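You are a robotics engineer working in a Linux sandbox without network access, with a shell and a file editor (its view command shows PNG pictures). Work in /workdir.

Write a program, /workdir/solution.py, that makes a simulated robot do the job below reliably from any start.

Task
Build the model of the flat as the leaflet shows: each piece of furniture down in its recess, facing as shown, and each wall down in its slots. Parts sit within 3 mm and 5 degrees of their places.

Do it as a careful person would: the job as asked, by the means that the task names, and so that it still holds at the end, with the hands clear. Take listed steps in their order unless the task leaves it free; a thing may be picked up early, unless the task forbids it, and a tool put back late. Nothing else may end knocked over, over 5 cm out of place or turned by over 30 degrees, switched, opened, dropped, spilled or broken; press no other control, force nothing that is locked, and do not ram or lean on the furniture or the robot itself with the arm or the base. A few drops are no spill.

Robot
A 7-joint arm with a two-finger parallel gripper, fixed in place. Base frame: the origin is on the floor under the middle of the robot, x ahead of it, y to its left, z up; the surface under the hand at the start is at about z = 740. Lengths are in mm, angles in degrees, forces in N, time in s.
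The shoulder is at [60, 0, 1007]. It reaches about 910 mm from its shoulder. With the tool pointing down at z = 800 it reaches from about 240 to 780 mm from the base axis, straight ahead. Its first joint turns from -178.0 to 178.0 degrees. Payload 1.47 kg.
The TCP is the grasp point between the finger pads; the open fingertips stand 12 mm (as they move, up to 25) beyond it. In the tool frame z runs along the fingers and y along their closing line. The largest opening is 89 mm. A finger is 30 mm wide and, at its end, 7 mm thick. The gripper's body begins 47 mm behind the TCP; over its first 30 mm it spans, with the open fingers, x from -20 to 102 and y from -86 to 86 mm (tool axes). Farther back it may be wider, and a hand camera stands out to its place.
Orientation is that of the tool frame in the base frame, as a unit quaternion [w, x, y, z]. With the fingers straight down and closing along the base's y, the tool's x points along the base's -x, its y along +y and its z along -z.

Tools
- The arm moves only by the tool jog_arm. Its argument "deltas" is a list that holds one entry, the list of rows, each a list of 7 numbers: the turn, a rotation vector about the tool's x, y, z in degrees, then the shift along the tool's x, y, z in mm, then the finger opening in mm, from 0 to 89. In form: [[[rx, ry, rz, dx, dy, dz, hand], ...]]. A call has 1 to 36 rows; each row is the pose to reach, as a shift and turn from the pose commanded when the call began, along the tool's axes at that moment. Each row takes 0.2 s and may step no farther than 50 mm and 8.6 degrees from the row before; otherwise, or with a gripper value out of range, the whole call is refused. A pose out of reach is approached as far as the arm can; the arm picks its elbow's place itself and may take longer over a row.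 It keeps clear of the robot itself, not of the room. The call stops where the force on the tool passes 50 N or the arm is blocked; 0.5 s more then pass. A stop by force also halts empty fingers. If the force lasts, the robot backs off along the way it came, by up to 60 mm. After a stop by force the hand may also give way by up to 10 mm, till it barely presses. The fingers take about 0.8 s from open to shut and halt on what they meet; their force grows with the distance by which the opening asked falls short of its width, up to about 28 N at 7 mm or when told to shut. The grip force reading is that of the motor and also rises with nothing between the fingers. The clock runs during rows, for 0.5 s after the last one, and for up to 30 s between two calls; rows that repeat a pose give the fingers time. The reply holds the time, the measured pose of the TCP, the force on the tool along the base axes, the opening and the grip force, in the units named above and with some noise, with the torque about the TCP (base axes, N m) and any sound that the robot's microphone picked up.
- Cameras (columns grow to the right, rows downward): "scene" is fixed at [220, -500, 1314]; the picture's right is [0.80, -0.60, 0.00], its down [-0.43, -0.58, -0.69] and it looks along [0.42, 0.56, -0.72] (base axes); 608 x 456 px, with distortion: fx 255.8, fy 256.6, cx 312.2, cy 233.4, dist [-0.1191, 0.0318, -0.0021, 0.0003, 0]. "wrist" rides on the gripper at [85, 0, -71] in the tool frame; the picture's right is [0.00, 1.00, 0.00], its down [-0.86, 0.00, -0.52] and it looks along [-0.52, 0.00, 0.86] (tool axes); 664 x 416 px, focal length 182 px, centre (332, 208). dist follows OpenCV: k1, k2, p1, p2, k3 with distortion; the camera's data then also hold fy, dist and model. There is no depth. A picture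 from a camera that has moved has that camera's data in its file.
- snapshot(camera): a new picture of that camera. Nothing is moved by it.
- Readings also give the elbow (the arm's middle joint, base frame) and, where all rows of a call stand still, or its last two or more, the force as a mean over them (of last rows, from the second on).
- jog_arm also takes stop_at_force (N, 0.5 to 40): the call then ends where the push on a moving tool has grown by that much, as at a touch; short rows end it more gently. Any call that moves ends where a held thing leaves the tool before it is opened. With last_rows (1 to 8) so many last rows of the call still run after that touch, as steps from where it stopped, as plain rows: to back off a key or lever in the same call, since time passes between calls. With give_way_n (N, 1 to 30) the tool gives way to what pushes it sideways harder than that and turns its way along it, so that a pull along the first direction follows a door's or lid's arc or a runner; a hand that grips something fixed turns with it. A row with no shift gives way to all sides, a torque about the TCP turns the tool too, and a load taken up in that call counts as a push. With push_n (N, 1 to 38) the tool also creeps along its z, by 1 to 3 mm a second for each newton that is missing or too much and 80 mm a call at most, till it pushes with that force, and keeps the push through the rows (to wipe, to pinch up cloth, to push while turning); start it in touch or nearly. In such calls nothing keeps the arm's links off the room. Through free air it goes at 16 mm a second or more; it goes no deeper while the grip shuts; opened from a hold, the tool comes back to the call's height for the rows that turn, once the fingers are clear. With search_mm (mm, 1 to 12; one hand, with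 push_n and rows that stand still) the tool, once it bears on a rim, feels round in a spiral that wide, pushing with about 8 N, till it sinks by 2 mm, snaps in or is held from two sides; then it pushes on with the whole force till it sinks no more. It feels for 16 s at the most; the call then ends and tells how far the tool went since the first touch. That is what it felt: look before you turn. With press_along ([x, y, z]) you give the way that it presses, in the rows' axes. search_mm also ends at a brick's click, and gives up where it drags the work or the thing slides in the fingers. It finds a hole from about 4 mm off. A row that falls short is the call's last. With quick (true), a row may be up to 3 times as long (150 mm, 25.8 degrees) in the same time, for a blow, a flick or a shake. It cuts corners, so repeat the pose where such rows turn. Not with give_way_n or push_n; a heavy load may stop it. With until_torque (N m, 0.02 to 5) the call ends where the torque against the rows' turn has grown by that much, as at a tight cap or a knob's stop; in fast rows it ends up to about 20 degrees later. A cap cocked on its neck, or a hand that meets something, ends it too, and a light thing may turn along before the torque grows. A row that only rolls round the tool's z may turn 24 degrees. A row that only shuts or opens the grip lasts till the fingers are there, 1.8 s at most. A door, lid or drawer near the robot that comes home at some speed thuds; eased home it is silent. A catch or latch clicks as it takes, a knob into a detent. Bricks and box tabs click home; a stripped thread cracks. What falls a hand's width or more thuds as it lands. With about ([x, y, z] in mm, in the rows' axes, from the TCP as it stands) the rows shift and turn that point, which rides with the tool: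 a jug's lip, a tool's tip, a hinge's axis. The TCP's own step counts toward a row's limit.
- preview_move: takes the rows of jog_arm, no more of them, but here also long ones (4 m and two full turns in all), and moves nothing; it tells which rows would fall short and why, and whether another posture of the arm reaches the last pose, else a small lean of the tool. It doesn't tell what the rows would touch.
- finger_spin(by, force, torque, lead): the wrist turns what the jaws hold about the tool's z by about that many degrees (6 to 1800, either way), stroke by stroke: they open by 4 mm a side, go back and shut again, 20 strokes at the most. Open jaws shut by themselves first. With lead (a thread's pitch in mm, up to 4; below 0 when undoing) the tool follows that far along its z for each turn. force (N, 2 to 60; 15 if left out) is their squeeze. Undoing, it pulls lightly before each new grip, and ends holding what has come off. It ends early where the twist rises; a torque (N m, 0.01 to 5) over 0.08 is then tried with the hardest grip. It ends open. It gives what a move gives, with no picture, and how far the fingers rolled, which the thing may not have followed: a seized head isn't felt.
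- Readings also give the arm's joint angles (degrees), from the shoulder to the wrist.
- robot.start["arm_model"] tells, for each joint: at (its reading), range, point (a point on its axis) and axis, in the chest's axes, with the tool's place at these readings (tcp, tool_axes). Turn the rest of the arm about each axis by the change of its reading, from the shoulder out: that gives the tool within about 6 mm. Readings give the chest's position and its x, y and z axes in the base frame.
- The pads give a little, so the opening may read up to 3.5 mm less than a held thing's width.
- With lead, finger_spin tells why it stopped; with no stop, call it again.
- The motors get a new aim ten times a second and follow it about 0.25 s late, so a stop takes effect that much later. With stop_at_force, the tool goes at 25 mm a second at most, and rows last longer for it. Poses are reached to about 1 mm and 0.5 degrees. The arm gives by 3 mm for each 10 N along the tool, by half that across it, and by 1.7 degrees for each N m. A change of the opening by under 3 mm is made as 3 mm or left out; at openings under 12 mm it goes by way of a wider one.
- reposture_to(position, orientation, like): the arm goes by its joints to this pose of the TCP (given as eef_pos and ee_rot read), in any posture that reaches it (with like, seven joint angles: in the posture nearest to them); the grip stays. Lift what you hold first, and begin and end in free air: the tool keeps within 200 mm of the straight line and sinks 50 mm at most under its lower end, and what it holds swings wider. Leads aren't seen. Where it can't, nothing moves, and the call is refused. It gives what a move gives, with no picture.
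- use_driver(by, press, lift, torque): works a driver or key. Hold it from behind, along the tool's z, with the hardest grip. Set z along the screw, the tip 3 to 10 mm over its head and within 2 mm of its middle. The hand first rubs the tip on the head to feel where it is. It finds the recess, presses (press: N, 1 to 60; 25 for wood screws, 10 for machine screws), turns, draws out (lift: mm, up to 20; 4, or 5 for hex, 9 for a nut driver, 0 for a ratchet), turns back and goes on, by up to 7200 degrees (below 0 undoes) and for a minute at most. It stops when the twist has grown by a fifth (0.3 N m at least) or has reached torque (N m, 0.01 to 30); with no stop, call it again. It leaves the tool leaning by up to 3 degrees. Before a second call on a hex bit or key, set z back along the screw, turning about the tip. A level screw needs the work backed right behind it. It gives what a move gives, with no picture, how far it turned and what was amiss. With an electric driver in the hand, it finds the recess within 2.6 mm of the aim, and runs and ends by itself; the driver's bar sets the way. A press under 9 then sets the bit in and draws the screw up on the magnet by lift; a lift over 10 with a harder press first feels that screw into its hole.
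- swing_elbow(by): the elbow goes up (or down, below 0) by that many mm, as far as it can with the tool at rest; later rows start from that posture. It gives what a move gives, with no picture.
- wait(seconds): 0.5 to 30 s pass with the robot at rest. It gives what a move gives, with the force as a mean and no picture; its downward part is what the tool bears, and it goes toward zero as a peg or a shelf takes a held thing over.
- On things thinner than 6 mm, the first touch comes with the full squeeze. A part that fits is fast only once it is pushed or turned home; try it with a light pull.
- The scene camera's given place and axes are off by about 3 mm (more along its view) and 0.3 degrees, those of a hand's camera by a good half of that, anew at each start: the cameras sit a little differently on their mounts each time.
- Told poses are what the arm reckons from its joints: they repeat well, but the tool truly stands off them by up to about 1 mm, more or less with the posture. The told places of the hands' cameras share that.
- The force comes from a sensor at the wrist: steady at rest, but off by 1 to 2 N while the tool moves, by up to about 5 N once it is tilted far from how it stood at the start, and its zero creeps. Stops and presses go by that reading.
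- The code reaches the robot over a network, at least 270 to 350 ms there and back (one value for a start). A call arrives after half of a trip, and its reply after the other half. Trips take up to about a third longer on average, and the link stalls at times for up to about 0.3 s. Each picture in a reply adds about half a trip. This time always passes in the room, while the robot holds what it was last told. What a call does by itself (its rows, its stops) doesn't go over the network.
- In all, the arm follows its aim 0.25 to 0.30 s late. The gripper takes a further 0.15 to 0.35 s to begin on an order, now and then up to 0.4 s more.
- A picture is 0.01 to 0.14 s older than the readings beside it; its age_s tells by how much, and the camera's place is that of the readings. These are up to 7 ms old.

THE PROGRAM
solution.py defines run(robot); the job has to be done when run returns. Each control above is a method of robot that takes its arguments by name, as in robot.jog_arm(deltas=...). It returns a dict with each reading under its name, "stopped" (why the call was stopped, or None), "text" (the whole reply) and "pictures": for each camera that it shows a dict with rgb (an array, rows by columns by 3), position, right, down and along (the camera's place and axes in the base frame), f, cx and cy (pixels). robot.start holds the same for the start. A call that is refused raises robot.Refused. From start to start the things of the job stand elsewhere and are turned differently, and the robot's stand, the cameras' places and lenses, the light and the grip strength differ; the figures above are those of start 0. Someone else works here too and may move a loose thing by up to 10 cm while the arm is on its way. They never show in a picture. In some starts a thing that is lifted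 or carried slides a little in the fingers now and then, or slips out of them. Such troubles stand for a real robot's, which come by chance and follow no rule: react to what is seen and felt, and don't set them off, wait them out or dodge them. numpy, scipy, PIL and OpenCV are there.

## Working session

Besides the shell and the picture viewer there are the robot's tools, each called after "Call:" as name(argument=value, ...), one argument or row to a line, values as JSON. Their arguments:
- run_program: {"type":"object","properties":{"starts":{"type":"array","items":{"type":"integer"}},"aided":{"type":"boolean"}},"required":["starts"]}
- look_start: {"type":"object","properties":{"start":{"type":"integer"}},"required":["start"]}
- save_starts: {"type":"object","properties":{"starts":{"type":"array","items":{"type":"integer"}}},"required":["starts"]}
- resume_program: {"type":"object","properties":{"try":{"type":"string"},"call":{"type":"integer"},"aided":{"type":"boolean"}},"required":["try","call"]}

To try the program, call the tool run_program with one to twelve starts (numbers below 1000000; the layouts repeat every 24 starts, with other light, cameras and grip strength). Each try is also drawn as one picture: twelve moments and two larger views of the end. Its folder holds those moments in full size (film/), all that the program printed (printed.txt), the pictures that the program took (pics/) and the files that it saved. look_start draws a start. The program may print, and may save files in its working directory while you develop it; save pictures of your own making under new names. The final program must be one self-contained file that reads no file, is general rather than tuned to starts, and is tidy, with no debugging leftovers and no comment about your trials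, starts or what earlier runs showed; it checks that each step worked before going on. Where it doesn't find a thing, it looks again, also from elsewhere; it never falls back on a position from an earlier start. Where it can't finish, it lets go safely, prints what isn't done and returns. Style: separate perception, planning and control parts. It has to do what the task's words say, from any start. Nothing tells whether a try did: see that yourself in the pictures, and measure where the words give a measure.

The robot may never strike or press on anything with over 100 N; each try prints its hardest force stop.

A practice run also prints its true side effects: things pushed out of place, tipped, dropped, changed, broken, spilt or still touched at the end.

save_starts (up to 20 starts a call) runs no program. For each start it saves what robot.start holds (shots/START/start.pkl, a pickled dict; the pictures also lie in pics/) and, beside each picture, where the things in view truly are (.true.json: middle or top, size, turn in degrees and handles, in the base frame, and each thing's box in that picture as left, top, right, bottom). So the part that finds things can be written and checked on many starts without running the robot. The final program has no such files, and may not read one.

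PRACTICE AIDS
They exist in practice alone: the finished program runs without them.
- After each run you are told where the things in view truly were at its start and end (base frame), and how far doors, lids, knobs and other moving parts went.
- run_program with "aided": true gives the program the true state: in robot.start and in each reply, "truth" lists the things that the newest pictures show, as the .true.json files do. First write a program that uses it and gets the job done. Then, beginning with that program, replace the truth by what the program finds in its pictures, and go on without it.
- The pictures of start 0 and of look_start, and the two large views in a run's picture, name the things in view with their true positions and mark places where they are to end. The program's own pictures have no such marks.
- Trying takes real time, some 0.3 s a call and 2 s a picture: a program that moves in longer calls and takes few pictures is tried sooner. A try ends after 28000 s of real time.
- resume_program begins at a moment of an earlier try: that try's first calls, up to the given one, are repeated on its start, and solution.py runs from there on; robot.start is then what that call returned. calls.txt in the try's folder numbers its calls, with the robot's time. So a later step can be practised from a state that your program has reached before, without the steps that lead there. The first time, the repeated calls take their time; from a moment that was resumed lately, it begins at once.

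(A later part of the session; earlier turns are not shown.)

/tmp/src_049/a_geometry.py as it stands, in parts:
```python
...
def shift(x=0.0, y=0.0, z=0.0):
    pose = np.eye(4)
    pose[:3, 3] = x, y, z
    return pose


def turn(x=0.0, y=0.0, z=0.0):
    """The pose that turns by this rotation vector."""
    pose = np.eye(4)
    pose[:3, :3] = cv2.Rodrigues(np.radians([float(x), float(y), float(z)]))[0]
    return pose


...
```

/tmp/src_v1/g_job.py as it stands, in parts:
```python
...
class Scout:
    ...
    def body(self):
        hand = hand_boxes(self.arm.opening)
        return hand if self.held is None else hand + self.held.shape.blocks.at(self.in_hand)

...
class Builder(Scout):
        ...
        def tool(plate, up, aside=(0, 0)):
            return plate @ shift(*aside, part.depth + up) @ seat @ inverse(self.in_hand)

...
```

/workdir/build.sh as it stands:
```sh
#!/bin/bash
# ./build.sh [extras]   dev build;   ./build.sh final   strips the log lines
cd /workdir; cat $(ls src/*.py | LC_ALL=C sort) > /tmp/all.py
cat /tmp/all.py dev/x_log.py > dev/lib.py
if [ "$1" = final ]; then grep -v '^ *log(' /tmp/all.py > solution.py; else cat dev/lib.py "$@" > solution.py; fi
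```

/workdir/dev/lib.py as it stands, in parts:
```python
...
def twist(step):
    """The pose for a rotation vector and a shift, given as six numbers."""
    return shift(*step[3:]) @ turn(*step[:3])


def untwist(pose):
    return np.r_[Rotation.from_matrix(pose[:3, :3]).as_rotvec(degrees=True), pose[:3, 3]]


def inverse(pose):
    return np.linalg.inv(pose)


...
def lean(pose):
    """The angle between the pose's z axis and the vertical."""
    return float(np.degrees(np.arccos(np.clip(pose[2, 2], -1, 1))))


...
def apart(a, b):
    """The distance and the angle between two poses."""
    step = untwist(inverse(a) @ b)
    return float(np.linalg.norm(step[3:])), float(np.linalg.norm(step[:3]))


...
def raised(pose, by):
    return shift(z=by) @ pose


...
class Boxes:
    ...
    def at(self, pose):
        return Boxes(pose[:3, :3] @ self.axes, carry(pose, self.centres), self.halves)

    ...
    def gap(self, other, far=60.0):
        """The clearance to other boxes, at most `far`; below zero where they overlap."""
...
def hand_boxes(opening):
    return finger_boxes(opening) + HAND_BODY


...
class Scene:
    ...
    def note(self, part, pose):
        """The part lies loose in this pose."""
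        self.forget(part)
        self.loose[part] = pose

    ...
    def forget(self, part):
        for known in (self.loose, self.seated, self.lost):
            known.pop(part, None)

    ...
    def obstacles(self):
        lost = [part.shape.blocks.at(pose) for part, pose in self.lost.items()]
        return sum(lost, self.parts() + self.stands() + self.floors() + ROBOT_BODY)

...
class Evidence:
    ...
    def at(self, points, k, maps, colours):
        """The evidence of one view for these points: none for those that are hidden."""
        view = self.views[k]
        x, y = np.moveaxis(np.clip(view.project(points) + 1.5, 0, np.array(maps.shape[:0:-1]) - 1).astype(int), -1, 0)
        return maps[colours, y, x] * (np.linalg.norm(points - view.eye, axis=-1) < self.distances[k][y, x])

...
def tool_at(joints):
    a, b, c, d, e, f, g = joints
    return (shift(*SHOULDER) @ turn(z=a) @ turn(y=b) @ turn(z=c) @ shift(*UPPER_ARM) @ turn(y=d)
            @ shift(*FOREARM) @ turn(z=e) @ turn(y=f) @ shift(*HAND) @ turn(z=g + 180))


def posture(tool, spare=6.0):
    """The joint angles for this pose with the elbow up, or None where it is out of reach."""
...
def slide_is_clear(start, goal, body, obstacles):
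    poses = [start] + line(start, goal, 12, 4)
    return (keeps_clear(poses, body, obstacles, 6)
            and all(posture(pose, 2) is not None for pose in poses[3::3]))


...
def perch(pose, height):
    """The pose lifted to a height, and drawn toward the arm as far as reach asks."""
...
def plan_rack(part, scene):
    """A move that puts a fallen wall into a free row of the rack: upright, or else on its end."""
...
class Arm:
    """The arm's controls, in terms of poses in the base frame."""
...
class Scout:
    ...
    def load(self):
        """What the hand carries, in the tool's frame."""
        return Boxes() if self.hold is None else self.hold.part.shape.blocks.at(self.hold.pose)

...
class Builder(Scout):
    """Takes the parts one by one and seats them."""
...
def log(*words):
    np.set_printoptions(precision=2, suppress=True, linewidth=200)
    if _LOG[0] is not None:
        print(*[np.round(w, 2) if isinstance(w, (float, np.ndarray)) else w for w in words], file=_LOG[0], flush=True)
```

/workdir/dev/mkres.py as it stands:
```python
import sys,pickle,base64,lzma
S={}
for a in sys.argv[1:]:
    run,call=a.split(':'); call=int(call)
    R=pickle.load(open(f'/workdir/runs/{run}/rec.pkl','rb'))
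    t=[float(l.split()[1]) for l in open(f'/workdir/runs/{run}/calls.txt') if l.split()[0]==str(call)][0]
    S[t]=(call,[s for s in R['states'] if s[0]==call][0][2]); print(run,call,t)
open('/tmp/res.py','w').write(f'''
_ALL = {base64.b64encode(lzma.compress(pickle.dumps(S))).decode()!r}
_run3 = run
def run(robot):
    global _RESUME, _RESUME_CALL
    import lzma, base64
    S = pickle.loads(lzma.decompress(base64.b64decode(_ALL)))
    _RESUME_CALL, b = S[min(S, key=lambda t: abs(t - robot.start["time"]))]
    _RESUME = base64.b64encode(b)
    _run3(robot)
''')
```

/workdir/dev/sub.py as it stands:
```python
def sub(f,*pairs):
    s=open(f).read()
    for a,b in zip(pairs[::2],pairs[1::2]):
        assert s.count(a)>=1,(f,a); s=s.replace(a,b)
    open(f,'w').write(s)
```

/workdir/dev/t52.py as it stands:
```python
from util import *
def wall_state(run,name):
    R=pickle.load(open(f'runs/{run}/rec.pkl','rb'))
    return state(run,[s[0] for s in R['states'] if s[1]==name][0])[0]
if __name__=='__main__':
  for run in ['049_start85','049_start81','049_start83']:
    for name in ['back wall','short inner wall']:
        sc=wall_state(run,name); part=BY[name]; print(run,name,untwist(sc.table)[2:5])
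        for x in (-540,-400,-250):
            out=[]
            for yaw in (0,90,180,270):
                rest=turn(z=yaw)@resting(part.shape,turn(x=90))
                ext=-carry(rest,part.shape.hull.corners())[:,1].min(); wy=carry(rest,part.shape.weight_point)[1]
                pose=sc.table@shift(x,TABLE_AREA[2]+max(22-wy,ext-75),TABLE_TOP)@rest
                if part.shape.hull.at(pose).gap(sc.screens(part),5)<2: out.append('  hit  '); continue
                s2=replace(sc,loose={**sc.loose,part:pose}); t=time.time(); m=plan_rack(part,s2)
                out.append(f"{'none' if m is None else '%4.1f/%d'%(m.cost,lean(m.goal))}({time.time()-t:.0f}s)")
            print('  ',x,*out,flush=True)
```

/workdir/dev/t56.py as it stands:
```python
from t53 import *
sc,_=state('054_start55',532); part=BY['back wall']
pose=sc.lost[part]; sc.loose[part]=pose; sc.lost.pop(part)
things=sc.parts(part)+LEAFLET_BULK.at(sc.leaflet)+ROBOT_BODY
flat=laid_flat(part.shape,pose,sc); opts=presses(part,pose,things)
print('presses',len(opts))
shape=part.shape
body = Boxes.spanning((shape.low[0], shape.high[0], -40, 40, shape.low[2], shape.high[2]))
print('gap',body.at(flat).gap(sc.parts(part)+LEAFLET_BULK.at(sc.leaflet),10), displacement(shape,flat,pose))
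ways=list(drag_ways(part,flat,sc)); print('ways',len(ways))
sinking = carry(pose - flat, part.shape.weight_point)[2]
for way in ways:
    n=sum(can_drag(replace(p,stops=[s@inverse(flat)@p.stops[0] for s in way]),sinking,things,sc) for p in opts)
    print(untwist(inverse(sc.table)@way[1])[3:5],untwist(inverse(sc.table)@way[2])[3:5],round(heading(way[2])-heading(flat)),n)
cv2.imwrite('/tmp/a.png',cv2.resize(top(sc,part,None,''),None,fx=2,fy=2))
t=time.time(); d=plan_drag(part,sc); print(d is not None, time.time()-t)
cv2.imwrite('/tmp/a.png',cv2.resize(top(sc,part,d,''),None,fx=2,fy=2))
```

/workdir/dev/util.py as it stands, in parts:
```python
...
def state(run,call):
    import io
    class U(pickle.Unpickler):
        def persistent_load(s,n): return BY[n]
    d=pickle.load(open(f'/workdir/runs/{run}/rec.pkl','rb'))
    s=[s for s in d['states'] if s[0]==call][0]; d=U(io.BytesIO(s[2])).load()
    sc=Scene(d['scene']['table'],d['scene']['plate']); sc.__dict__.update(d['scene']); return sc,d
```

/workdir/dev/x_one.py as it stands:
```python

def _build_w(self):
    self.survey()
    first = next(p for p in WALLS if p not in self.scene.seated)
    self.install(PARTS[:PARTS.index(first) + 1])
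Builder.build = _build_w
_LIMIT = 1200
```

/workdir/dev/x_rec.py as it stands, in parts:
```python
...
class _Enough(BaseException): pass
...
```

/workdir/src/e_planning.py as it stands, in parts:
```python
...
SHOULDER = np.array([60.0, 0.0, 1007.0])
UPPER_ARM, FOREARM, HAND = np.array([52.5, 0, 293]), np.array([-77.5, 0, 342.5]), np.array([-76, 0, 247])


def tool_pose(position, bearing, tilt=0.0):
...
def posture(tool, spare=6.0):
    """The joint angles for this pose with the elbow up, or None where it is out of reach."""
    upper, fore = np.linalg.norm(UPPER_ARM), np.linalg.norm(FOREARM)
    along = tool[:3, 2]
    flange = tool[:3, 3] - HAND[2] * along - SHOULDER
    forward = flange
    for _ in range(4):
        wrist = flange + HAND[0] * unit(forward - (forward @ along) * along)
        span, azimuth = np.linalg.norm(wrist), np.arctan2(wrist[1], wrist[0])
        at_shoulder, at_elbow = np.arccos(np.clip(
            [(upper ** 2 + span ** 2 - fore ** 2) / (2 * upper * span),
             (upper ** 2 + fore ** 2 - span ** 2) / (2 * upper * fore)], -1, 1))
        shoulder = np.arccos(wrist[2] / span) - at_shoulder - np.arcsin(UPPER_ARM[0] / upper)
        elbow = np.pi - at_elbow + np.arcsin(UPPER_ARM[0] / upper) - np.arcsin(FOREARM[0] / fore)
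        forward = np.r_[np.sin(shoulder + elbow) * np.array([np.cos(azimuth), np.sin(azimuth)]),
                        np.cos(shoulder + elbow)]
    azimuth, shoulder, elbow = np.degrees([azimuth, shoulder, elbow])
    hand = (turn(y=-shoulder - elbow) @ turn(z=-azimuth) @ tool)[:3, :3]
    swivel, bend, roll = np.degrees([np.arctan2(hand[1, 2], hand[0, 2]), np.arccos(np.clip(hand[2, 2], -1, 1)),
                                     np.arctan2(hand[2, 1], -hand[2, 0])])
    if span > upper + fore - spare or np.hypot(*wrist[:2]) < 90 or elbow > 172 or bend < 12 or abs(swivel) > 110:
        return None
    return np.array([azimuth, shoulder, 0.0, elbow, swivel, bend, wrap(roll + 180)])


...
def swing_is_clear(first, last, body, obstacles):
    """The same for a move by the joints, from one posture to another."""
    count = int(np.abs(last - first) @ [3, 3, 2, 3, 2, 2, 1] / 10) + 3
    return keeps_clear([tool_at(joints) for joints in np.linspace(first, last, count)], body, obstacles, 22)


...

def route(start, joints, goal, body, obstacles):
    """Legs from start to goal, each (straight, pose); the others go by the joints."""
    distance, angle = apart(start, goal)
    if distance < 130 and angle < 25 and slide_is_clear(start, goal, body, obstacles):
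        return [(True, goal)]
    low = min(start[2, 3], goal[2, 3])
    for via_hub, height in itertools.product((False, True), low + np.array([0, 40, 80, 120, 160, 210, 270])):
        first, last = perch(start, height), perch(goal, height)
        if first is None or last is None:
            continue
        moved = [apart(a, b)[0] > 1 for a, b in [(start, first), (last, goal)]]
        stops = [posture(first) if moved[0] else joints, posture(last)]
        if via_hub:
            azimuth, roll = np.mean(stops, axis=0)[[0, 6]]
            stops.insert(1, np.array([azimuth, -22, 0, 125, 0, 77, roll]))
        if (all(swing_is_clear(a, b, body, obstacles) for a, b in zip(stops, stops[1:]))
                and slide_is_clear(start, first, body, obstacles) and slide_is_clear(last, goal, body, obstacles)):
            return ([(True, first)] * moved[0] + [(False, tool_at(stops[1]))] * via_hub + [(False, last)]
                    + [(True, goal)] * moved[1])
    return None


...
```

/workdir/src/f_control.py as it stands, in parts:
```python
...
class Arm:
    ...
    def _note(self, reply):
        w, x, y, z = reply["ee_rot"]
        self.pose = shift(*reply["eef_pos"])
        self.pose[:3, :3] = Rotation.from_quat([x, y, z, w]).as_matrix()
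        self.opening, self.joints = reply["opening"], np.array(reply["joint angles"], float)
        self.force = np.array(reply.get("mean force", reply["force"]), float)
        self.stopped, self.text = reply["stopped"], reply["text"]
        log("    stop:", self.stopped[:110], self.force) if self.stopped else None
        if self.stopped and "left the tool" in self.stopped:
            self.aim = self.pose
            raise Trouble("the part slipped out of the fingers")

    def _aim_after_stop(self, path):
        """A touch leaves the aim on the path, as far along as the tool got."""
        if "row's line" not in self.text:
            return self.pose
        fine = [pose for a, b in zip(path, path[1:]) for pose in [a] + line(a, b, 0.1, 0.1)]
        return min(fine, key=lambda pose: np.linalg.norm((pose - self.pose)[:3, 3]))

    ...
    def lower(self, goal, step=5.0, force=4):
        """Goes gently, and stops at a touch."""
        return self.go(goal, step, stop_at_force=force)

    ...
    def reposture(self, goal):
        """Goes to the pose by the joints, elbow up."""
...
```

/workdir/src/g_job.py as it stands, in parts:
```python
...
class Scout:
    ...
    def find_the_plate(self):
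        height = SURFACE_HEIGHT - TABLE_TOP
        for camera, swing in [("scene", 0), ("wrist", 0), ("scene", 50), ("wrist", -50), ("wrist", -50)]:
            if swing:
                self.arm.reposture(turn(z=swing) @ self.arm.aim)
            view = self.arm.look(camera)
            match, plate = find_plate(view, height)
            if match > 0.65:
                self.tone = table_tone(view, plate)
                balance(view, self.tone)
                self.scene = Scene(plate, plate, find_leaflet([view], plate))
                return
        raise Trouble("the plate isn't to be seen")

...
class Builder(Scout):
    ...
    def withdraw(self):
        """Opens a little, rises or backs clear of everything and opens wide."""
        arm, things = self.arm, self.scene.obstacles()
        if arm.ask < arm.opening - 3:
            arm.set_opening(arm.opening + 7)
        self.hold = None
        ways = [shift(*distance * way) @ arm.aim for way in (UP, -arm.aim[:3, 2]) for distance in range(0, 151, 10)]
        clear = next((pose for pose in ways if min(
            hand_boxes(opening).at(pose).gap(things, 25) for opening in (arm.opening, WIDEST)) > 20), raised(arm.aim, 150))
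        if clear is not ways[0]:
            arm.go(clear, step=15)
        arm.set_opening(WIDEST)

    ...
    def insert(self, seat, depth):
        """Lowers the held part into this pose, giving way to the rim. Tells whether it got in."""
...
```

View /workdir/runs/056_start53/film.png

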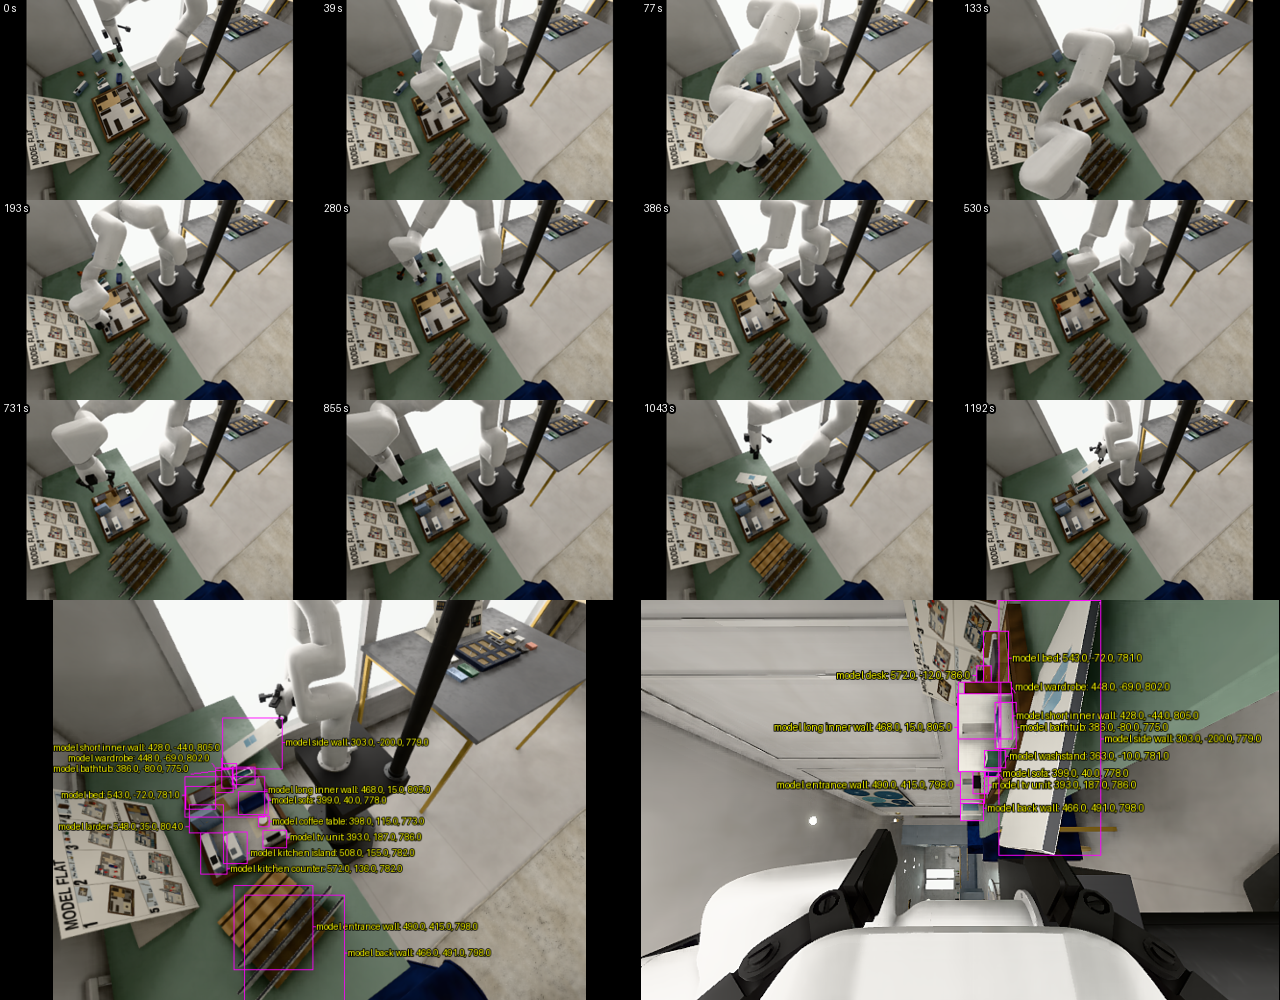

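```bash
cd /workdir && cat dev/x_trace.py dev/x_rec.py | cut -c1-200; grep -n "@call" runs/055_start55/log.txt | head -12; sed -n 26,40p runs/055_start55/log.txt | cut -c1-150
```

```text
# ---- development: trace every call of a rescue, with scene pictures
_on, _k = [False], [0]
_note0, _drag0, _rack0, _inspect0 = Arm._note, Builder.drag, Builder.pick, Builder.inspect
def _note3(self, reply):
    if _on[0]:
        log("  T", _k[0], np.round(reply["eef_pos"]), "J", np.round(reply["joint angles"]), "E", np.round(reply["elbow"]), "F", np.array(reply["force"]))
        if reply["stopped"] and "blocked" in reply["stopped"]: log(reply["text"])
        if _on[0] == 2:
            cv2.imwrite(f"t{_k[0]:02d}.png", self.robot._r.snapshot(camera="scene")["pictures"]["scene"]["rgb"][:, :, ::-1].astype(np.uint8))
        _k[0] += 1
    _note0(self, reply)
def _drag3(self, d):
    _on[0] = 1; log("  stops", *[untwist(inverse(self.scene.table) @ s) for s in d.stops]); _drag0(self, d); _on[0] = False
def _pick3(self, m):
    _on[0] = 2 if m.rescues_wall and globals().get("_FILM") else False; _rack0(self, m)
def _inspect3(self, parts):
    if not _k[0] and not globals().get("_did"): return
    _inspect0(self, parts); _on[0] = False
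    if globals().get("_FILM"): raise _Enough()
Arm._note, Builder.drag, Builder.pick, Builder.inspect = _note3, _drag3, _pick3, _inspect3


# ---- development recorder
import pickle, sys as _sys, traceback, time as _time
_REC = dict(views=[], fits=[], states=[])
_fit_pose, _look, _run, _step = fit_pose, Arm.look, run, Builder.step
_names = {id(p.shape): p.name for p in PARTS}
_calls = [0]
class _P(pickle.Pickler):
    def persistent_id(self, o):
        return o.name if isinstance(o, Part) else None
def _dump(b):
    import io
    f = io.BytesIO()
    _P(f).dump(dict(scene=b.scene.__dict__, tone=b.tone, faced=b.faced, fallen=b.fallen, mount=b.arm.mount, offsets=b.arm.offsets, aim=b.arm.aim, ask=b.arm.ask))
    return f.getvalue()
class _Enough(BaseException): pass
def _step2(self, part):
    if _time.time() - _T0 > globals().get("_LIMIT", 3300): raise _Enough()
    if self.hold is None:
        _REC["states"].append((_calls[0], part.name, _dump(self))); log("  @call", _calls[0], "cpu", round(_time.process_time()), "wall", round(_time.time() - _T0))
    return _step(self, part)
def _look2(self, camera="wrist"):
    v = _look(self, camera)
    if camera == "wrist":
        v.index = len(_REC["views"]); _REC["views"].append(dict(told=v.told, opening=self.opening, mount=self.mount, focal=v.focal, centre=v.centre, call=_calls[0]))
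        log("  view", v.index) if _VIEWLOG else None
    return v
_VIEWLOG = True
_TRUTH, _B = [None], [None]
_update, _hinit, _binit = Hold.update, Hold.__init__, Builder.__init__
def _say_truth(h, view):
    T = _TRUTH[0]
    if not T: return
    T = T["things"] if isinstance(T, dict) else T
    t = [t for t in T if t["name"][6:] == h.part.name]
    if not t: return log("  TRUTH none")
    t = t[0]; _REC.setdefault("truth", {})[view.index] = t; P = view.tool @ h.pose; c = carry(P, h.part.shape.hull.centres[0])
    log("  TRUTH-est in tool axes", (np.array(t["centre"]) - c) @ view.tool[:3, :3], "yaw", round(wrap(t["yaw"] - heading(P)), 1), "tilt", t["tilt"], "est", round(lean(P), 1), "h", t["foot_top_z"][1] 
def _update2(self, view, screens):
    _REC.setdefault("holds", []).append((self.part.name, view.index, self.pose.copy(), True, (screens.axes, screens.centres, screens.halves)))
    r = _update(self, view, screens); _say_truth(self, view); return r
def _hinit2(self, part, pose, opening, view, screens):
    _REC.setdefault("holds", []).append((part.name, view.index, pose.copy(), None, (screens.axes, screens.centres, screens.halves)))
    _hinit(self, part, pose, opening, view, screens); _say_truth(self, view)
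Hold.update, Hold.__init__ = _update2, _hinit2
_survey = Builder.survey
def _survey2(self):
    blob = globals().get("_RESUME")
    if blob is None: return _survey(self)
    import io, base64
    class U(pickle.Unpickler):
        def persistent_load(s, n): return [p for p in PARTS if p.name == n][0]
    d = U(io.BytesIO(base64.b64decode(blob))).load()
    self.scene = Scene(d["scene"]["table"], d["scene"]["plate"]); self.scene.__dict__.update(d["scene"])
    self.tone, self.faced, self.fallen = d["tone"], d["faced"], d["fallen"]
    self.arm.mount, self.arm.offsets, self.arm.aim, self.arm.ask = d["mount"], d["offsets"], d["aim"], d["ask"]
    _calls[0] = _RESUME_CALL
Builder.survey = _survey2
def fit_pose(shape, pose, views, slack, screens=Boxes(), *a, **k):
    f = _fit_pose(shape, pose, views, slack, screens, *a, **k)
    names = [fr.name for fr in traceback.extract_stack()][-6:-1]
    if "spot" not in names and "examine_both_ways" not in names:
        _REC["fits"].append(dict(name=_names.get(id(shape), type(shape).__name__), by=names, views=[getattr(v, "index", None) for v in views], pose=pose, out=f.pose, share=f.share, screens=(screens.ax
    return f
Arm.look, Builder.step = _look2, _step2
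class _Counting:
    def __init__(self, r): self._r = r
    def __getattr__(self, k):
        a = getattr(self._r, k)
        if k in ("start", "Refused"): return a
        def f(*x, **y):
            _calls[0] += 1
            r = a(*x, **y)
            if k == "snapshot": _TRUTH[0] = r.get("truth")
            return r
        return f
def run(robot):
    global _T0
    _T0 = _time.time(); _LOG[0] = open("log.txt", "w")
    try:
        _run(_Counting(robot))
    except _Enough:
        log("TROUBLE out of time")
    except BaseException:
        log(traceback.format_exc()); raise
    finally:
        pickle.dump(_REC, open("rec.pkl", "wb"))
2:  @call 518 cpu 1 wall 0
19:  @call 539 cpu 43 wall 86
37:  @call 566 cpu 70 wall 149
54:  @call 591 cpu 101 wall 216
71:  @call 616 cpu 128 wall 280
88:  @call 641 cpu 160 wall 354
105:  @call 665 cpu 186 wall 414
122:  @call 689 cpu 218 wall 481
184:  @call 743 cpu 274 wall 611
  view 8
  view 9
   fallen 0.83 0.91 0.69 89
   fallen 0.83 0.91 0.69 89
  found again back wall [-79.15 -43.37  25.02 113.27 509.55 763.07]
  move back wall aside 8.4
  swing by rows
  swing by rows
  grip 0.0 of 6.0 [-0.72  0.3  -0.59] tilt 16.59 [-150.6    0.    50.9]
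TROUBLE the fingers missed the back wall
back wall
  @call 566 cpu 70 wall 149
  view 10
  view 11
  in rack [-6.   -0.01  0.12 31.66 -0.32  0.07] 0.22 0.25
```

```bash
cd /workdir && cat src/b_zhand.py src/d_scene.py; sed -n 1,177p src/a_geometry.py | grep -n "^def \|^class \|    def "
```

```text
# ======================================================================================
# The hand's shape
# ======================================================================================

WIDEST = 89.0
CAMERA = shift(85, 0, -70) @ turn(y=-31.13) @ turn(z=90)


def tip_reach(opening):
    """How far the fingertips stand beyond the TCP."""
    return float(np.interp(opening, [0, 6, 16, 24, 34, 46, 55, 70, 89],
                           [24.1, 24.6, 25.1, 25.1, 24.5, 23.2, 21.8, 18.5, 12.2]))


def finger_boxes(opening):
    tip, inner = tip_reach(opening), opening / 2
    spans = []
    for side in (-1, 1):
        for half, near, far, low, high in [(15.5, 0, 7, 0, 40), (8.5, 7, 11.5, 9, 40),
                                           (13, 1, 19, 38, 66), (9, 17, 34, 43, 72),
                                           (9, 32, 50, 52, 92)]:
            spans.append((-half, half, side * (inner + near), side * (inner + far),
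                          tip - high, tip - low))
    return Boxes.spanning(*spans)


PALM = Boxes.spanning((-26, 35, -52, 52, -100, -46.5))
HAND_BODY = PALM + Boxes.spanning((-40, 40, -52, 52, -190, -85), (-62, -30, -22, 22, -128, -83),
                                  (35, 80, -10, 10, -128, -78), (76, 112, -18, 18, -102, -58),
                                  (-55, 55, -55, 55, -300, -190))


def hand_boxes(opening):
    return finger_boxes(opening) + HAND_BODY


def hand_outline(opening):
    """What of the hand stands in the wrist camera's way, with room for the mount's play."""
    return (finger_boxes(opening) + PALM).grown(np.array([2.5, 2.0, 2.5]))


# ======================================================================================
# Perception: what is known of the table
# ======================================================================================

TABLE_AREA = (-630, 630, -215, 485)
WHOLE_TABLE = (-660, 660, -260, 480)
TABLE_TOP = -PLATE_SIZE[2]
ROOM = Boxes.spanning((*TABLE_AREA, TABLE_TOP - 40, TABLE_TOP), (-900, 900, 490, 600, -100, 900),
                      (690, 800, -900, 600, -100, 900))
ROBOT_BODY = Boxes.spanning((-10, 130, -70, 70, 0, 1070), (-140, 175, -140, 220, 0, 740), (-135, -75, 135, 195, 0, 1500))


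@dataclass
class Scene:
    """Where things are. The table's frame is where the plate stood at first, and `flooring` is
    how its top looked then.

    A part is loose (with its pose), seated (with its pose on the plate), lost (with the pose
    in which it was last seen), in the hand, or not seen yet. Each wall has its place in the rack.
    `mishaps` are the poses of the hand in which it couldn't take hold.
    """
    table: np.ndarray
    plate: np.ndarray
    leaflet: np.ndarray = None
    flooring: np.ndarray = None
    rack: np.ndarray = None
    loose: dict = field(default_factory=dict)
    seated: dict = field(default_factory=dict)
    lost: dict = field(default_factory=dict)
    racked: dict = field(default_factory=dict)
    mishaps: list = field(default_factory=list)
    surveyed: bool = False

    def poses(self):
        return {**self.loose, **{part: self.plate @ seat for part, seat in self.seated.items()}}

    def note(self, part, pose):
        """The part lies loose in this pose."""
        self.forget(part)
        self.loose[part] = pose

    def lose(self, part, pose):
        self.forget(part)
        self.lost[part] = pose

    def forget(self, part):
        for known in (self.loose, self.seated, self.lost):
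            known.pop(part, None)

    def on_table(self, part, pose):
        """Whether the part rests squarely on the table in this pose."""
        underside = carry(inverse(self.table) @ pose, part.shape.hull.corners())[:, 2].min()
        return abs(underside - TABLE_TOP) < 3 and np.abs(pose[2, :3]).max() > 0.999

    def in_rack(self):
        """The walls that stand in their rows, or did when they were last seen."""
        known = {**self.loose, **self.lost}
        return [part for part, place in self.racked.items()
                if part in known and abs((inverse(self.rack @ place) @ known[part])[1:3, 3]).max() < 4]

    def astray(self):
        """The loose parts that aren't where they could stay, the walls first."""
        return [part for part in WALLS + FURNITURE if part in self.loose and part not in self.in_rack()
                and (part.is_wall or not self.on_table(part, self.loose[part]))]

    def seated_near(self, part, reach):
        """The seated parts within this distance of a loose one, the nearest first."""
        hulls = {other: other.shape.hull.at(pose) for other, pose in self.poses().items()}
        gaps = {other: hulls[other].gap(hulls[part], reach + 1) for other in self.seated}
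        return sorted((other for other in gaps if gaps[other] < reach), key=gaps.get)

    def parts(self, *without):
        return sum((part.shape.blocks.at(pose) for part, pose in self.poses().items()
                    if part not in without), Boxes())

    def stands(self):
        return sum((boxes.at(pose) for boxes, pose in [(LEAFLET_BULK, self.leaflet), (RACK.blocks, self.rack)]
                    if pose is not None), Boxes())

    def floors(self):
        return ROOM.at(self.table) + PLATE.hull.at(self.plate)

    def screens(self, *without):
        """What may hide a thing from a camera."""
        return self.parts(*without) + self.stands() + PLATE.hull.grown(-0.05).at(self.plate)

    def obstacles(self):
        lost = [part.shape.blocks.at(pose) for part, pose in self.lost.items()]
        return sum(lost, self.parts() + self.stands() + self.floors() + ROBOT_BODY)

    def unsure(self):
        """Where things may stand that haven't been seen yet, or have been moved since."""
        if not self.surveyed:
            return (Boxes.spanning((*TABLE_AREA, TABLE_TOP, TABLE_TOP + 110)).at(self.table)
                    + LEAFLET_BULK.grown(15).at(self.leaflet))
        floor = self.table[2, 3] + TABLE_TOP
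        places = [(pose, 110, part.shape.size[2] - 12) for part, pose in {**self.loose, **self.lost}.items()
                  if not part.is_wall]
        places += [(pose, 170, 190) for part, pose in self.lost.items() if part.is_wall and part not in self.in_rack()]
        return Boxes.spanning(*[[*np.c_[pose[:2, 3] - reach, pose[:2, 3] + reach].ravel(), floor, floor + height]
                                for pose, reach, height in places])
24:def shift(x=0.0, y=0.0, z=0.0):
30:def turn(x=0.0, y=0.0, z=0.0):
37:def twist(step):
42:def untwist(pose):
46:def inverse(pose):
50:def carry(pose, points):
54:def heading(pose):
58:def lean(pose):
63:def level(pose, z=None):
68:def apart(a, b):
74:def between(a, b, part):
78:def spun(shape, pose, yaw):
84:def resting(shape, way):
90:def displacement(shape, a, b):
96:def unit(vectors):
100:def wrap(angle):
104:def raised(pose, by):
108:def spread(low, high, step):
114:class Boxes:
117:    def __init__(self, axes=(), centres=(), halves=()):
123:    def spanning(cls, *spans):
128:    def __len__(self):
131:    def __add__(self, other):
135:    def at(self, pose):
138:    def grown(self, margin):
141:    def corners(self):
146:    def hide(self, points, eye):
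150:    def free_way(self, points, eye):
161:    def gap(self, other, far=60.0):
```

```bash
cd /workdir && cat > dev/x_text.py <<'EOF'

# ---- development: log replies in which the tool isn't where it was aimed
_follow0 = Arm.follow
def _follow4(self, poses, per_call=18, **guards):
    r = _follow0(self, poses, per_call, **guards)
    d = apart(self.aim, self.pose)
    if d[0] > 6 or d[1] > 4:
        log("  OFF", np.round(d, 1), "aim", untwist(self.aim), "J", self.joints, "want", posture(self.aim, -50), "|", self.text[:500].replace("\n", " / "))
    return r
Arm.follow = _follow4
_rep0 = Arm.reposture
def _rep4(self, goal):
    log("  repost from", self.joints, "to", np.round(posture(goal, -50)))
    return _rep0(self, goal)
Arm.reposture = _rep4
_rec0 = Builder.recover
def _rec4(self):
    _rec0(self); raise _Enough()
Builder.recover = _rec4
EOF
python dev/mkres.py 055_start55:539 && ./build.sh dev/x_rec.py dev/x_one.py dev/x_text.py /tmp/res.py; sed -n '/^539 /p' runs/055_start55/calls.txt
```

```text
055_start55 539 1046.3
539 1046.3 s jog_arm
```

Call:
resume_program(
  try="055_start55",
  call=539,
)

```text
start 55: the program ran to its end; ended at 1116 s after 27 calls; force stops 0; side effects: none; picture: runs/057_start55/film.png
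truly, at the start (base frame, mm): model sofa middle [510.0, 95.0, 757.0], turned 24.0 degrees; model coffee table middle [746.0, 130.0, 751.0], turned 104.0 degrees; model tv unit middle [704.0, 71.0, 765.0], turned -162.0 degrees; model bed middle [614.0, 164.0, 760.0], turned 42.0 degrees; model bathtub middle [824.0, -20.0, 754.0], turned 83.0 degrees; model washstand middle [718.0, 343.0, 760.0], turned -19.0 degrees; model desk middle [758.0, 14.0, 765.0], turned 59.0 degrees; model kitchen island middle [372.0, 168.0, 761.0], turned -31.0 degrees; model kitchen counter middle [819.0, 245.0, 761.0], turned -153.0 degrees; model larder middle [697.0, 247.0, 783.0], turned -81.0 degrees; model wardrobe middle [792.0, 72.0, 781.0], turned -123.0 degrees; model long inner wall middle [256.0, 576.0, 798.0], turned 48.0 degrees; model short inner wall middle [286.0, 550.0, 798.0], turned 48.0 degrees; model entrance wall middle [196.0, 629.0, 798.0], turned 48.0 degrees; model side wall middle [226.0, 603.0, 798.0], turned 48.0 degrees; model back wall middle [137.0, 682.0, 798.0], turned 48.0 degrees
truly, at the end (base frame, mm): model sofa middle [396.0, 311.0, 778.0], turned -135.0 degrees; model coffee table middle [341.0, 363.0, 773.0], turned 104.0 degrees; model bed middle [576.0, 333.0, 781.0], turned -45.0 degrees; model bathtub middle [472.0, 216.0, 775.0], turned 45.0 degrees; model kitchen island middle [391.0, 469.0, 782.0], turned 135.0 degrees; model kitchen counter middle [450.0, 499.0, 782.0], turned -45.0 degrees; model larder middle [505.0, 412.0, 804.0], turned -135.0 degrees; model wardrobe middle [507.0, 268.0, 802.0], turned 135.0 degrees; model long inner wall middle [462.0, 342.0, 805.0], turned 45.0 degrees; model short inner wall middle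 [476.0, 271.0, 805.0], turned -45.0 degrees; model entrance wall middle [329.0, 475.0, 805.0], turned 45.0 degrees; model side wall middle [546.0, 258.0, 805.0], turned -135.0 degrees; model back wall middle [79.0, 545.0, 764.0], turned 44.0 degrees; model balcony wall middle [350.0, 279.0, 805.0], turned -45.0 degrees
```

```bash
cd /workdir && grep -v "  view\|in rack\|  fallen\|places" runs/057_start55/log.txt | tr -s ' ' | cut -c1-700
```

```text
back wall
 @call 539 cpu 1 wall 0
 repost from [ 77.4 18.4 12.9 105.4 -4.9 56.6 -42.9] to [ 82. 7. 0. 108. -0. 65. -38.]
 repost from [ 75.3 -18.1 1.7 128. 0.8 70.2 -43.2] to [ 74. 1. 0. 110. 21. 70. 82.]
 repost from [ 66.5 2.7 8.2 114.5 22. 64.8 79.8] to [ 92. 19. 0. 89. -2. 82. -13.]
 repost from [ 89.9 18.9 2.5 89. -3.2 82.1 -12.1] to [ 102. -10. 0. 131. -22. 50. -110.]
 found again back wall [-79.32 -43.41 25.03 113.31 509.49 763.06]
 move back wall aside 8.4
 repost from [ 99.7 -10.2 2.1 131.1 -21.4 49.7 -110.6] to [ 121. -22. 0. 125. -0. 77. -102.]
 swing by rows
 repost from [ 101.4 -23.2 16.1 125. 6.2 77.4 -108.1] to [142. 58. 0. 118. -83. 103. -93.]
 swing by rows
 OFF [272.8 112.1] aim [-72.69 30.89 -37.82 -55.38 415.12 761.27] J [165.6 -14. -36.5 119.7 -18.5 84.1 -93.9] want [141.99 58.06 0. 118.23 -83.35 103.23 -93.24] | time: 1104.7 / eef_pos: [-117.1, 331.9, 1013.6] / ee_rot: [0.114, -0.407, 0.903, -0.073] / force: [-0.6, 0.3, -0.8] / torque: [-0.04, -0.09, 0.0] / opening: 23.7 / gripper_force: 0.0 / joint angles: [165.6, -14.0, -36.5, 119.7, -18.5, 84.1, -93.9] / elbow: [96.9, 23.0, 1301.0] / out of reach, approached as far as the arm can: row 3 (row 3: the arm would meet the robot's body; short by 8.0 mm and 4.0 degrees) / joints allow a turn about the tool's z of: [0.0, -80.0] / chest position: [0.0, -0.1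, 1007.1] / chest axes: [[
 OFF [310.1 112.2] aim [-72.69 30.89 -37.82 -55.38 415.12 721.27] J [165.6 -14.1 -36.5 119.7 -18.5 84.1 -93.9] want [141.95 65.59 0. 112.37 -83.01 103.03 -91.54] | time: 1105.7 / eef_pos: [-116.9, 331.8, 1013.6] / ee_rot: [0.113, -0.407, 0.903, -0.072] / force: [-0.6, 0.4, -0.7] / torque: [-0.07, -0.09, 0.0] / opening: 23.7 / gripper_force: 0.1 / joint angles: [165.6, -14.1, -36.5, 119.7, -18.5, 84.1, -93.9] / elbow: [96.9, 23.0, 1301.0] / out of reach, approached as far as the arm can: row 1 (row 1: the arm would meet the robot's body; short by 20.0 mm and 0.0 degrees) / joints allow a turn about the tool's z of: [0.0, -80.0] / chest position: [0.0, -0.1, 1007.1] / chest axes: [
 OFF [280.4 112.1] aim [-72.69 30.89 -37.82 -27.21 442.8 730.23] J [160.5 -13.7 -33.9 126.4 -18.7 77.3 -94.3] want [135.95 63.78 0. 114.27 -88.98 102.82 -91.47] | time: 1108.6 / eef_pos: [-106.1, 329.9, 974.5] / ee_rot: [0.114, -0.407, 0.903, -0.073] / force: [-0.5, 0.3, -0.5] / torque: [-0.04, -0.07, 0.01] / opening: 23.7 / gripper_force: 0.0 / joint angles: [160.5, -13.7, -33.9, 126.4, -18.7, 77.3, -94.3] / elbow: [95.1, 19.0, 1302.0] / joints allow a turn about the tool's z of: [10.0, -80.0] / chest position: [0.0, -0.1, 1007.1] / chest axes: [[1.0, 0.0, 0.0], [0.0, 1.0, 0.0], [0.0, 0.0, 1.0]]
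 OFF [280.5 112.1] aim [-72.69 30.89 -37.82 -27.21 442.8 730.23] J [160.5 -13.7 -33.9 126.4 -18.7 77.3 -94.3] want [135.95 63.78 0. 114.27 -88.98 102.82 -91.47] | time: 1110.5 / eef_pos: [-106.1, 329.9, 974.6] / ee_rot: [0.114, -0.407, 0.903, -0.073] / force: [-0.5, 0.3, -0.5] / mean force: [-0.57, 0.3, -0.56] / torque: [-0.04, -0.07, 0.0] / opening: 0.0 / gripper_force: 22.9 / joint angles: [160.5, -13.7, -33.9, 126.4, -18.7, 77.3, -94.3] / elbow: [96.0, 18.9, 1302.1] / joints allow a turn about the tool's z of: [10.0, -80.0] / chest position: [0.0, -0.1, 1007.1] / chest axes: [[1.0, 0.0, 0.0], [0.0, 1.0, 0.0], [0.0, 0.0, 1.0]]
 grip 0.0 of 6.0 [-0.57 0.3 -0.56] tilt 15.56 [-150.6 0. 50.9]
TROUBLE the fingers missed the back wall
 OFF [202.9 112.2] aim [-72.69 30.89 -37.82 -27.21 442.8 860.23] J [166.7 -36.3 -38.5 139.2 -30.6 85.6 -85.7] want [ 135.96 39.07 0. 130.49 -90.91 102.83 -100.16] | time: 1113.2 / eef_pos: [-41.8, 275.8, 974.5] / ee_rot: [0.113, -0.407, 0.903, -0.072] / force: [-0.6, 0.3, -0.5] / torque: [-0.05, -0.08, 0.0] / opening: 0.0 / gripper_force: 22.1 / joint angles: [166.7, -36.3, -38.5, 139.2, -30.6, 85.6, -85.7] / elbow: [204.0, -1.2, 1267.0] / out of reach, approached as far as the arm can: row 7 (row 7: the arm would meet the robot's body; short by 17.0 mm and 0.0 degrees) / joints allow a turn about the tool's z of: [0.0, 0.0] / chest position: [0.0, -0.1, 1007.1] / chest axes: [[1.
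 OFF [202.9 112.1] aim [-72.69 30.89 -37.82 -27.21 442.8 860.23] J [166.7 -36.3 -38.5 139.2 -30.5 85.6 -85.7] want [ 135.96 39.07 0. 130.49 -90.91 102.83 -100.16] | time: 1115.7 / eef_pos: [-42.0, 275.9, 974.6] / ee_rot: [0.114, -0.407, 0.903, -0.073] / force: [-0.6, 0.3, -0.6] / mean force: [-0.62, 0.3, -0.51] / torque: [-0.04, -0.09, 0.0] / opening: 89.0 / gripper_force: 0.1 / joint angles: [166.7, -36.3, -38.5, 139.2, -30.5, 85.6, -85.7] / elbow: [204.0, -0.1, 1267.8] / joints allow a turn about the tool's z of: [0.0, 0.0] / chest position: [0.0, -0.1, 1007.1] / chest axes: [[1.0, 0.0, 0.0], [0.0, 1.0, 0.0], [0.0, 0.0, 1.0]]
TROUBLE out of time
```

```bash
cd /workdir && grep -n "@call" runs/056_start53/log.txt; cat > dev/t57.py <<'EOF'
from t53 import *
R=pickle.load(open('runs/056_start53/rec.pkl','rb'))
sc,_=state('056_start53',R['states'][2][0]); part=BY['side wall']
sc.note(part,twist(np.array([89.99,-1.67,-1.67,301.99,-140.8,742.78])))
m=plan_rack(part,sc); tool=sc.loose[part]@m.approach
print(m.cost,untwist(tool),tool[:3,:3],posture(tool),lean(m.goal))
sc.forget(part)
start=raised(tool,45); goal=raised(m.goal@m.grip,70); body=hand_boxes(6)+part.shape.blocks.at(inverse(m.grip)); obs=sc.obstacles()
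print('goal',posture(goal))
low=min(start[2,3],goal[2,3])
for h in low+np.array([0,40,80,120,160,210,270]):
    a,b=perch(start,h),perch(goal,h)
    if a is None or b is None: print(h,a is None,b is None); continue
    A,B=posture(a),posture(b); az,roll=np.mean([A,B],0)[[0,6]]; H=np.array([az,-22,0,125,0,77,roll])
    g=lambda P,Q:[round(body.at(tool_at(j)).gap(obs,40)) for j in np.linspace(P,Q,9)]
    print(round(h),np.round(A),slide_is_clear(start,a,body,obs),slide_is_clear(b,goal,body,obs),g(A,B),g(A,H),g(H,B))
EOF
python dev/t57.py
```

```text
2:  @call 471 cpu 1 wall 0
20:  @call 496 cpu 42 wall 93
41:  @call 529 cpu 97 wall 200
12.017137535115737 [ -84.43   36.82  -36.82  182.94 -210.08  742.78] [[ 0.68  0.    0.73]
 [-0.73  0.    0.68]
 [-0.   -1.    0.  ]] [-99.39  51.26   0.   121.89  37.94  95.41 -85.8 ] 0.012754504839271518
goal [ 50.54  -7.46   0.   147.05 -89.14  22.5  113.55]
788 [-100.   43.    0.  126.   38.   98.  -84.] True True [22, -21, -49, -43, -64, -99, -64, -27, 23] [22, -19, -32, -59, -70, -60, -28, 26, 40] [40, 40, 40, 40, 40, 40, 26, 40, 23]
828 [-100.   36.    0.  130.   38.  102.  -81.] True True [40, -47, -43, -21, -69, -112, -55, -22, 23] [40, 3, -32, -39, -55, -50, -22, 29, 40] [40, 40, 40, 40, 40, 40, 26, 40, 23]
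868 [-101.   29.    0.  132.   38.  106.  -78.] True True [40, -36, -36, -3, -65, -117, -45, -16, 23] [40, 13, -17, -26, -40, -39, -15, 32, 40] [40, 40, 40, 40, 40, 40, 26, 40, 23]
908 [-101.   22.    0.  134.   39.  110.  -75.] True True [40, -28, -19, -11, -67, -101, -40, -2, 31] [40, 11, -1, -24, -22, -26, -7, 36, 40] [40, 40, 40, 40, 40, 40, 30, 40, 31]
948 [-102.   15.    0.  134.   40.  114.  -71.] True True [40, -12, -19, -15, -79, -86, -34, 24, 33] [40, 23, 21, -14, -25, -11, 3, 40, 40] [40, 40, 40, 40, 40, 40, 40, 40, 33]
998 [-102.    8.    0.  134.   41.  120.  -66.] True True [40, 19, -34, -32, -102, -62, -23, 40, 40] [40, 40, 17, 11, -7, -2, 16, 40, 40] [40, 40, 40, 40, 40, 40, 40, 40, 40]
1058 [-103.    1.    0.  132.   44.  128.  -59.] True True [40, 39, -11, -44, -61, -24, 0, 40, 40] [40, 40, 40, 24, 5, 4, 31, 40, 40] [40, 40, 40, 40, 40, 40, 40, 40, 40]
```

```bash
cd /workdir && python - <<'EOF'
import sys; sys.path.insert(0,'dev')
from sub import sub
sub('src/e_planning.py',
'''    if span > upper + fore - spare or np.hypot(*wrist[:2]) < 90 or elbow > 172 or bend < 12 or abs(swivel) > 110:
        return None
''','''    if (span > upper + fore - spare or np.hypot(*wrist[:2]) < 90 or azimuth > POLE_AZIMUTH
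            or elbow > 172 or bend < 12 or abs(swivel) > 110):
        return None
''',
'''np.array([-76, 0, 247])
''','''np.array([-76, 0, 247])
POLE_AZIMUTH = 108.0
''',
'''def route(start, joints, goal, body, obstacles):
''','''def hub(first, last, arm, turned, rolled):
    """A posture with the hand high up and pointing down, part of the way from one to another."""
    azimuth, roll = first[[0, 6]] + (last - first)[[0, 6]] * [turned, rolled]
    return np.array([min(azimuth, POLE_AZIMUTH - 1), arm[0], 0, arm[1], 0, 180 - sum(arm), roll])


def route(start, joints, goal, body, obstacles):
''',
'''    low = min(start[2, 3], goal[2, 3])
    for via_hub, height in itertools.product((False, True), low + np.array([0, 40, 80, 120, 160, 210, 270])):
        first, last = perch(start, height), perch(goal, height)
        if first is None or last is None:
            continue
        moved = [apart(a, b)[0] > 1 for a, b in [(start, first), (last, goal)]]
        stops = [posture(first) if moved[0] else joints, posture(last)]
        if via_hub:
            azimuth, roll = np.mean(stops, axis=0)[[0, 6]]
            stops.insert(1, np.array([azimuth, -22, 0, 125, 0, 77, roll]))
        if (all(swing_is_clear(a, b, body, obstacles) for a, b in zip(stops, stops[1:]))
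                and slide_is_clear(start, first, body, obstacles) and slide_is_clear(last, goal, body, obstacles)):
            return ([(True, first)] * moved[0] + [(False, tool_at(stops[1]))] * via_hub + [(False, last)]
                    + [(True, goal)] * moved[1])
    return None
''','''
    @functools.cache
    def perches(rise):
        first, last = (perch(pose, min(start[2, 3], goal[2, 3]) + rise) for pose in (start, goal))
        clear = (first is not None and last is not None and slide_is_clear(start, first, body, obstacles)
                 and slide_is_clear(last, goal, body, obstacles))
        return (first, last) if clear else None

    detours = itertools.product([(-22, 125), (5, 95)], (0.5, 0, 1), (0.5, 0, 1))
    for detour, rise in itertools.product([None, *detours], (0, 40, 80, 120, 160, 210, 270)):
        if perches(rise) is None:
            continue
        first, last = perches(rise)
        rises, sinks = apart(start, first)[0] > 1, apart(last, goal)[0] > 1
        ends = [posture(first) if rises else joints, posture(last)]
        via = [hub(*ends, *detour)] if detour else []
        stops = [ends[0], *via, ends[1]]
        if all(swing_is_clear(a, b, body, obstacles) for a, b in zip(stops, stops[1:])):
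            return ([(True, first)] * rises + [(False, tool_at(stop)) for stop in via] + [(False, last)]
                    + [(True, goal)] * sinks)
    return None
''')
sub('src/f_control.py',
'''        self.stopped, self.text = reply["stopped"], reply["text"]
''','''        self.text = reply["text"]
        self.stopped = reply["stopped"] or ("out of reach" if "out of reach" in self.text else None)
''',
'''        if "row's line" not in self.text:
''','''        if "row's line" not in self.text or self.stopped == "out of reach":
''')
sub('src/g_job.py',
'''        self.hold = None
        ways =''','''        self.hold = None
        if abs(arm.aim[2, 1]) > 0.5:
            arm.lower(arm.aim @ shift(z=-45))
        ways =''',
'''"""Opens a little, rises or backs clear of everything and opens wide."""''',
'''"""Opens a little, rises or backs clear of everything and opens wide. A finger that may
        lie under a part is drawn out first."""''')
EOF
sed -n 1,23p src/a_geometry.py; python - <<'EOF'
import pickle,glob
print(sorted(round(pickle.load(open(f,'rb'))['joint angles'][0]) for f in glob.glob('/workdir/shots/*/start.pkl')))
print(pickle.load(open('/workdir/shots/0/start.pkl','rb'))['text'][:300])
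EOF
```

```text
"""Builds the model flat: furniture into its recesses, then the walls into their slots.

Parts: geometry, the kit (what the leaflet shows), perception, planning, control, the job.
Lengths are in mm, angles in degrees, forces in N. Poses are 4 x 4 matrices.
"""
import copy
import itertools
from collections import Counter
from dataclasses import dataclass, field, replace

import cv2
import numpy as np
from scipy import ndimage
from scipy.optimize import least_squares, linear_sum_assignment
from scipy.spatial.transform import Rotation

# ======================================================================================
# Geometry
# ======================================================================================

UP = np.array([0.0, 0.0, 1.0])


[-103, -102, -101, -99, -57, -51, -48, 34, 39, 40, 53, 63, 65, 69, 70, 73, 76, 80, 85, 87, 90, 92, 93, 95]
time: 0.0
eef_pos: [427.4, 300.8, 1091.8]
ee_rot: [0.0, 0.0, 1.0, 0.0]
force: [0.0, 0.0, 0.0]
torque: [0.0, 0.0, 0.0]
opening: 89.0
gripper_force: 0.0
joint angles: [39.1, -0.5, 0.2, 97.0, 0.0, 83.6, -140.7]
elbow: [98.9, 32.0, 1299.9]
chest position: [0.1, 0.1, 1007.0]
chest axes: [[1.0, 0.0, 0.0],
```

```bash
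cd /workdir && python - <<'EOF'
import sys; sys.path.insert(0,'dev')
from sub import sub
sub('src/a_geometry.py','import copy\n','import copy\nimport functools\n')
sub('src/g_job.py',
'''            if swing:
                self.arm.reposture(turn(z=swing) @ self.arm.aim)
''','''            goal = turn(z=swing) @ self.arm.aim
            if swing and posture(goal) is not None:
                self.arm.reposture(goal)
''')
EOF
./build.sh dev/x_rec.py; cat >> dev/t57.py <<'EOF'
t=time.time(); legs=route(start,posture(start),goal,body,obs); print(time.time()-t, legs and [(s,np.round(posture(p))) for s,p in legs])
EOF
python dev/t57.py | tail -3; python dev/t56.py | tail -1; cat dev/t11.py | head -40; grep -n "posture(" src/g_job.py src/f_control.py
```

```text
998 [-102.    8.    0.  134.   41.  120.  -66.] True True [40, 19, -34, -32, -102, -62, -23, 40, 40] [40, 40, 17, 11, -7, -2, 16, 40, 40] [40, 40, 40, 40, 40, 40, 40, 40, 40]
1058 [-103.    1.    0.  132.   44.  128.  -59.] True True [40, 39, -11, -44, -61, -24, 0, 40, 40] [40, 40, 40, 24, 5, 4, 31, 40, 40] [40, 40, 40, 40, 40, 40, 40, 40, 40]
0.39606785774230957 [(True, array([-102.,    8.,    0.,  134.,   41.,  120.,  -66.])), (False, array([-102.,  -22.,    0.,  125.,   -0.,   77.,    7.])), (False, array([ 53., -23.,   0., 147., -58.,  28.,  81.])), (True, array([ 51.,  -7.,   0., 147., -89.,  22., 114.]))]
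False 76.6155731678009
from util import *
PL=json.load(open('dev/plates.json'))
def scene_of(s):
    x,y,yaw=PL[str(s)]; P=shift(x+1,y+1,767.3)@turn(z=yaw); sc=Scene(P,P); T=truth0(s)
    T['balcony wall']=between(T['entrance wall'],T['back wall'],.5)
    sc.loose={p:T[p.name] for p in PARTS}; sc.leaflet=sc.plate@shift(-40,265,-27.3)
    a,b=T['short inner wall'],T['back wall']; y=unit((a-b)[:3,3]); sc.rack=np.eye(4); sc.rack[:3]=np.c_[np.cross(y,UP),y,UP,(a+b)[:3,3]/2]
    sc.racked={p:inverse(sc.rack)@T[p.name] for p in WALLS}
    return sc
def play(sc,p,out,verbose=False):
    for k in range(6):
        m=plan_next(p,sc,turns_left(p.shape,sc.loose[p])==0)
        if m is None: out.append(p.name+':NONE'); del sc.loose[p]; return
        tool=sc.loose[m.part]@m.approach
        if m.seat is None or m.cost>4 or verbose: out.append(f"{m.part.name[-12:]} {'aside' if m.seat is None else ''} c{m.cost:.1f} t{180-lean(tool):.0f}>{180-lean(m.goal@m.grip):.0f} sk{m.skew:.0f} w{m.width:.0f}/{m.opening:.0f}")
        if m.seat is not None: del sc.loose[p]; sc.seated[p]=m.seat; return
        sc.loose[m.part]=m.goal
if __name__=='__main__':
  for s in map(int,sys.argv[1:]):
    sc=scene_of(s); out=[]; t0=time.time()
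    for p in PARTS: play(sc,p,out)
    print(s,round(time.time()-t0),' | '.join(out),flush=True)
src/g_job.py:29:            if not (arm.go(pose) if straight else arm.reposture(pose)):
src/g_job.py:64:            if swing and posture(goal) is not None:
src/g_job.py:65:                self.arm.reposture(goal)
src/f_control.py:79:    def reposture(self, goal):
src/f_control.py:86:                like=[float(angle) for angle in posture(goal, -50)]))
src/f_control.py:95:        stops = [self.aim, *map(tool_at, np.linspace(self.joints, posture(goal, -50), 12)[1:-1]), goal]
```

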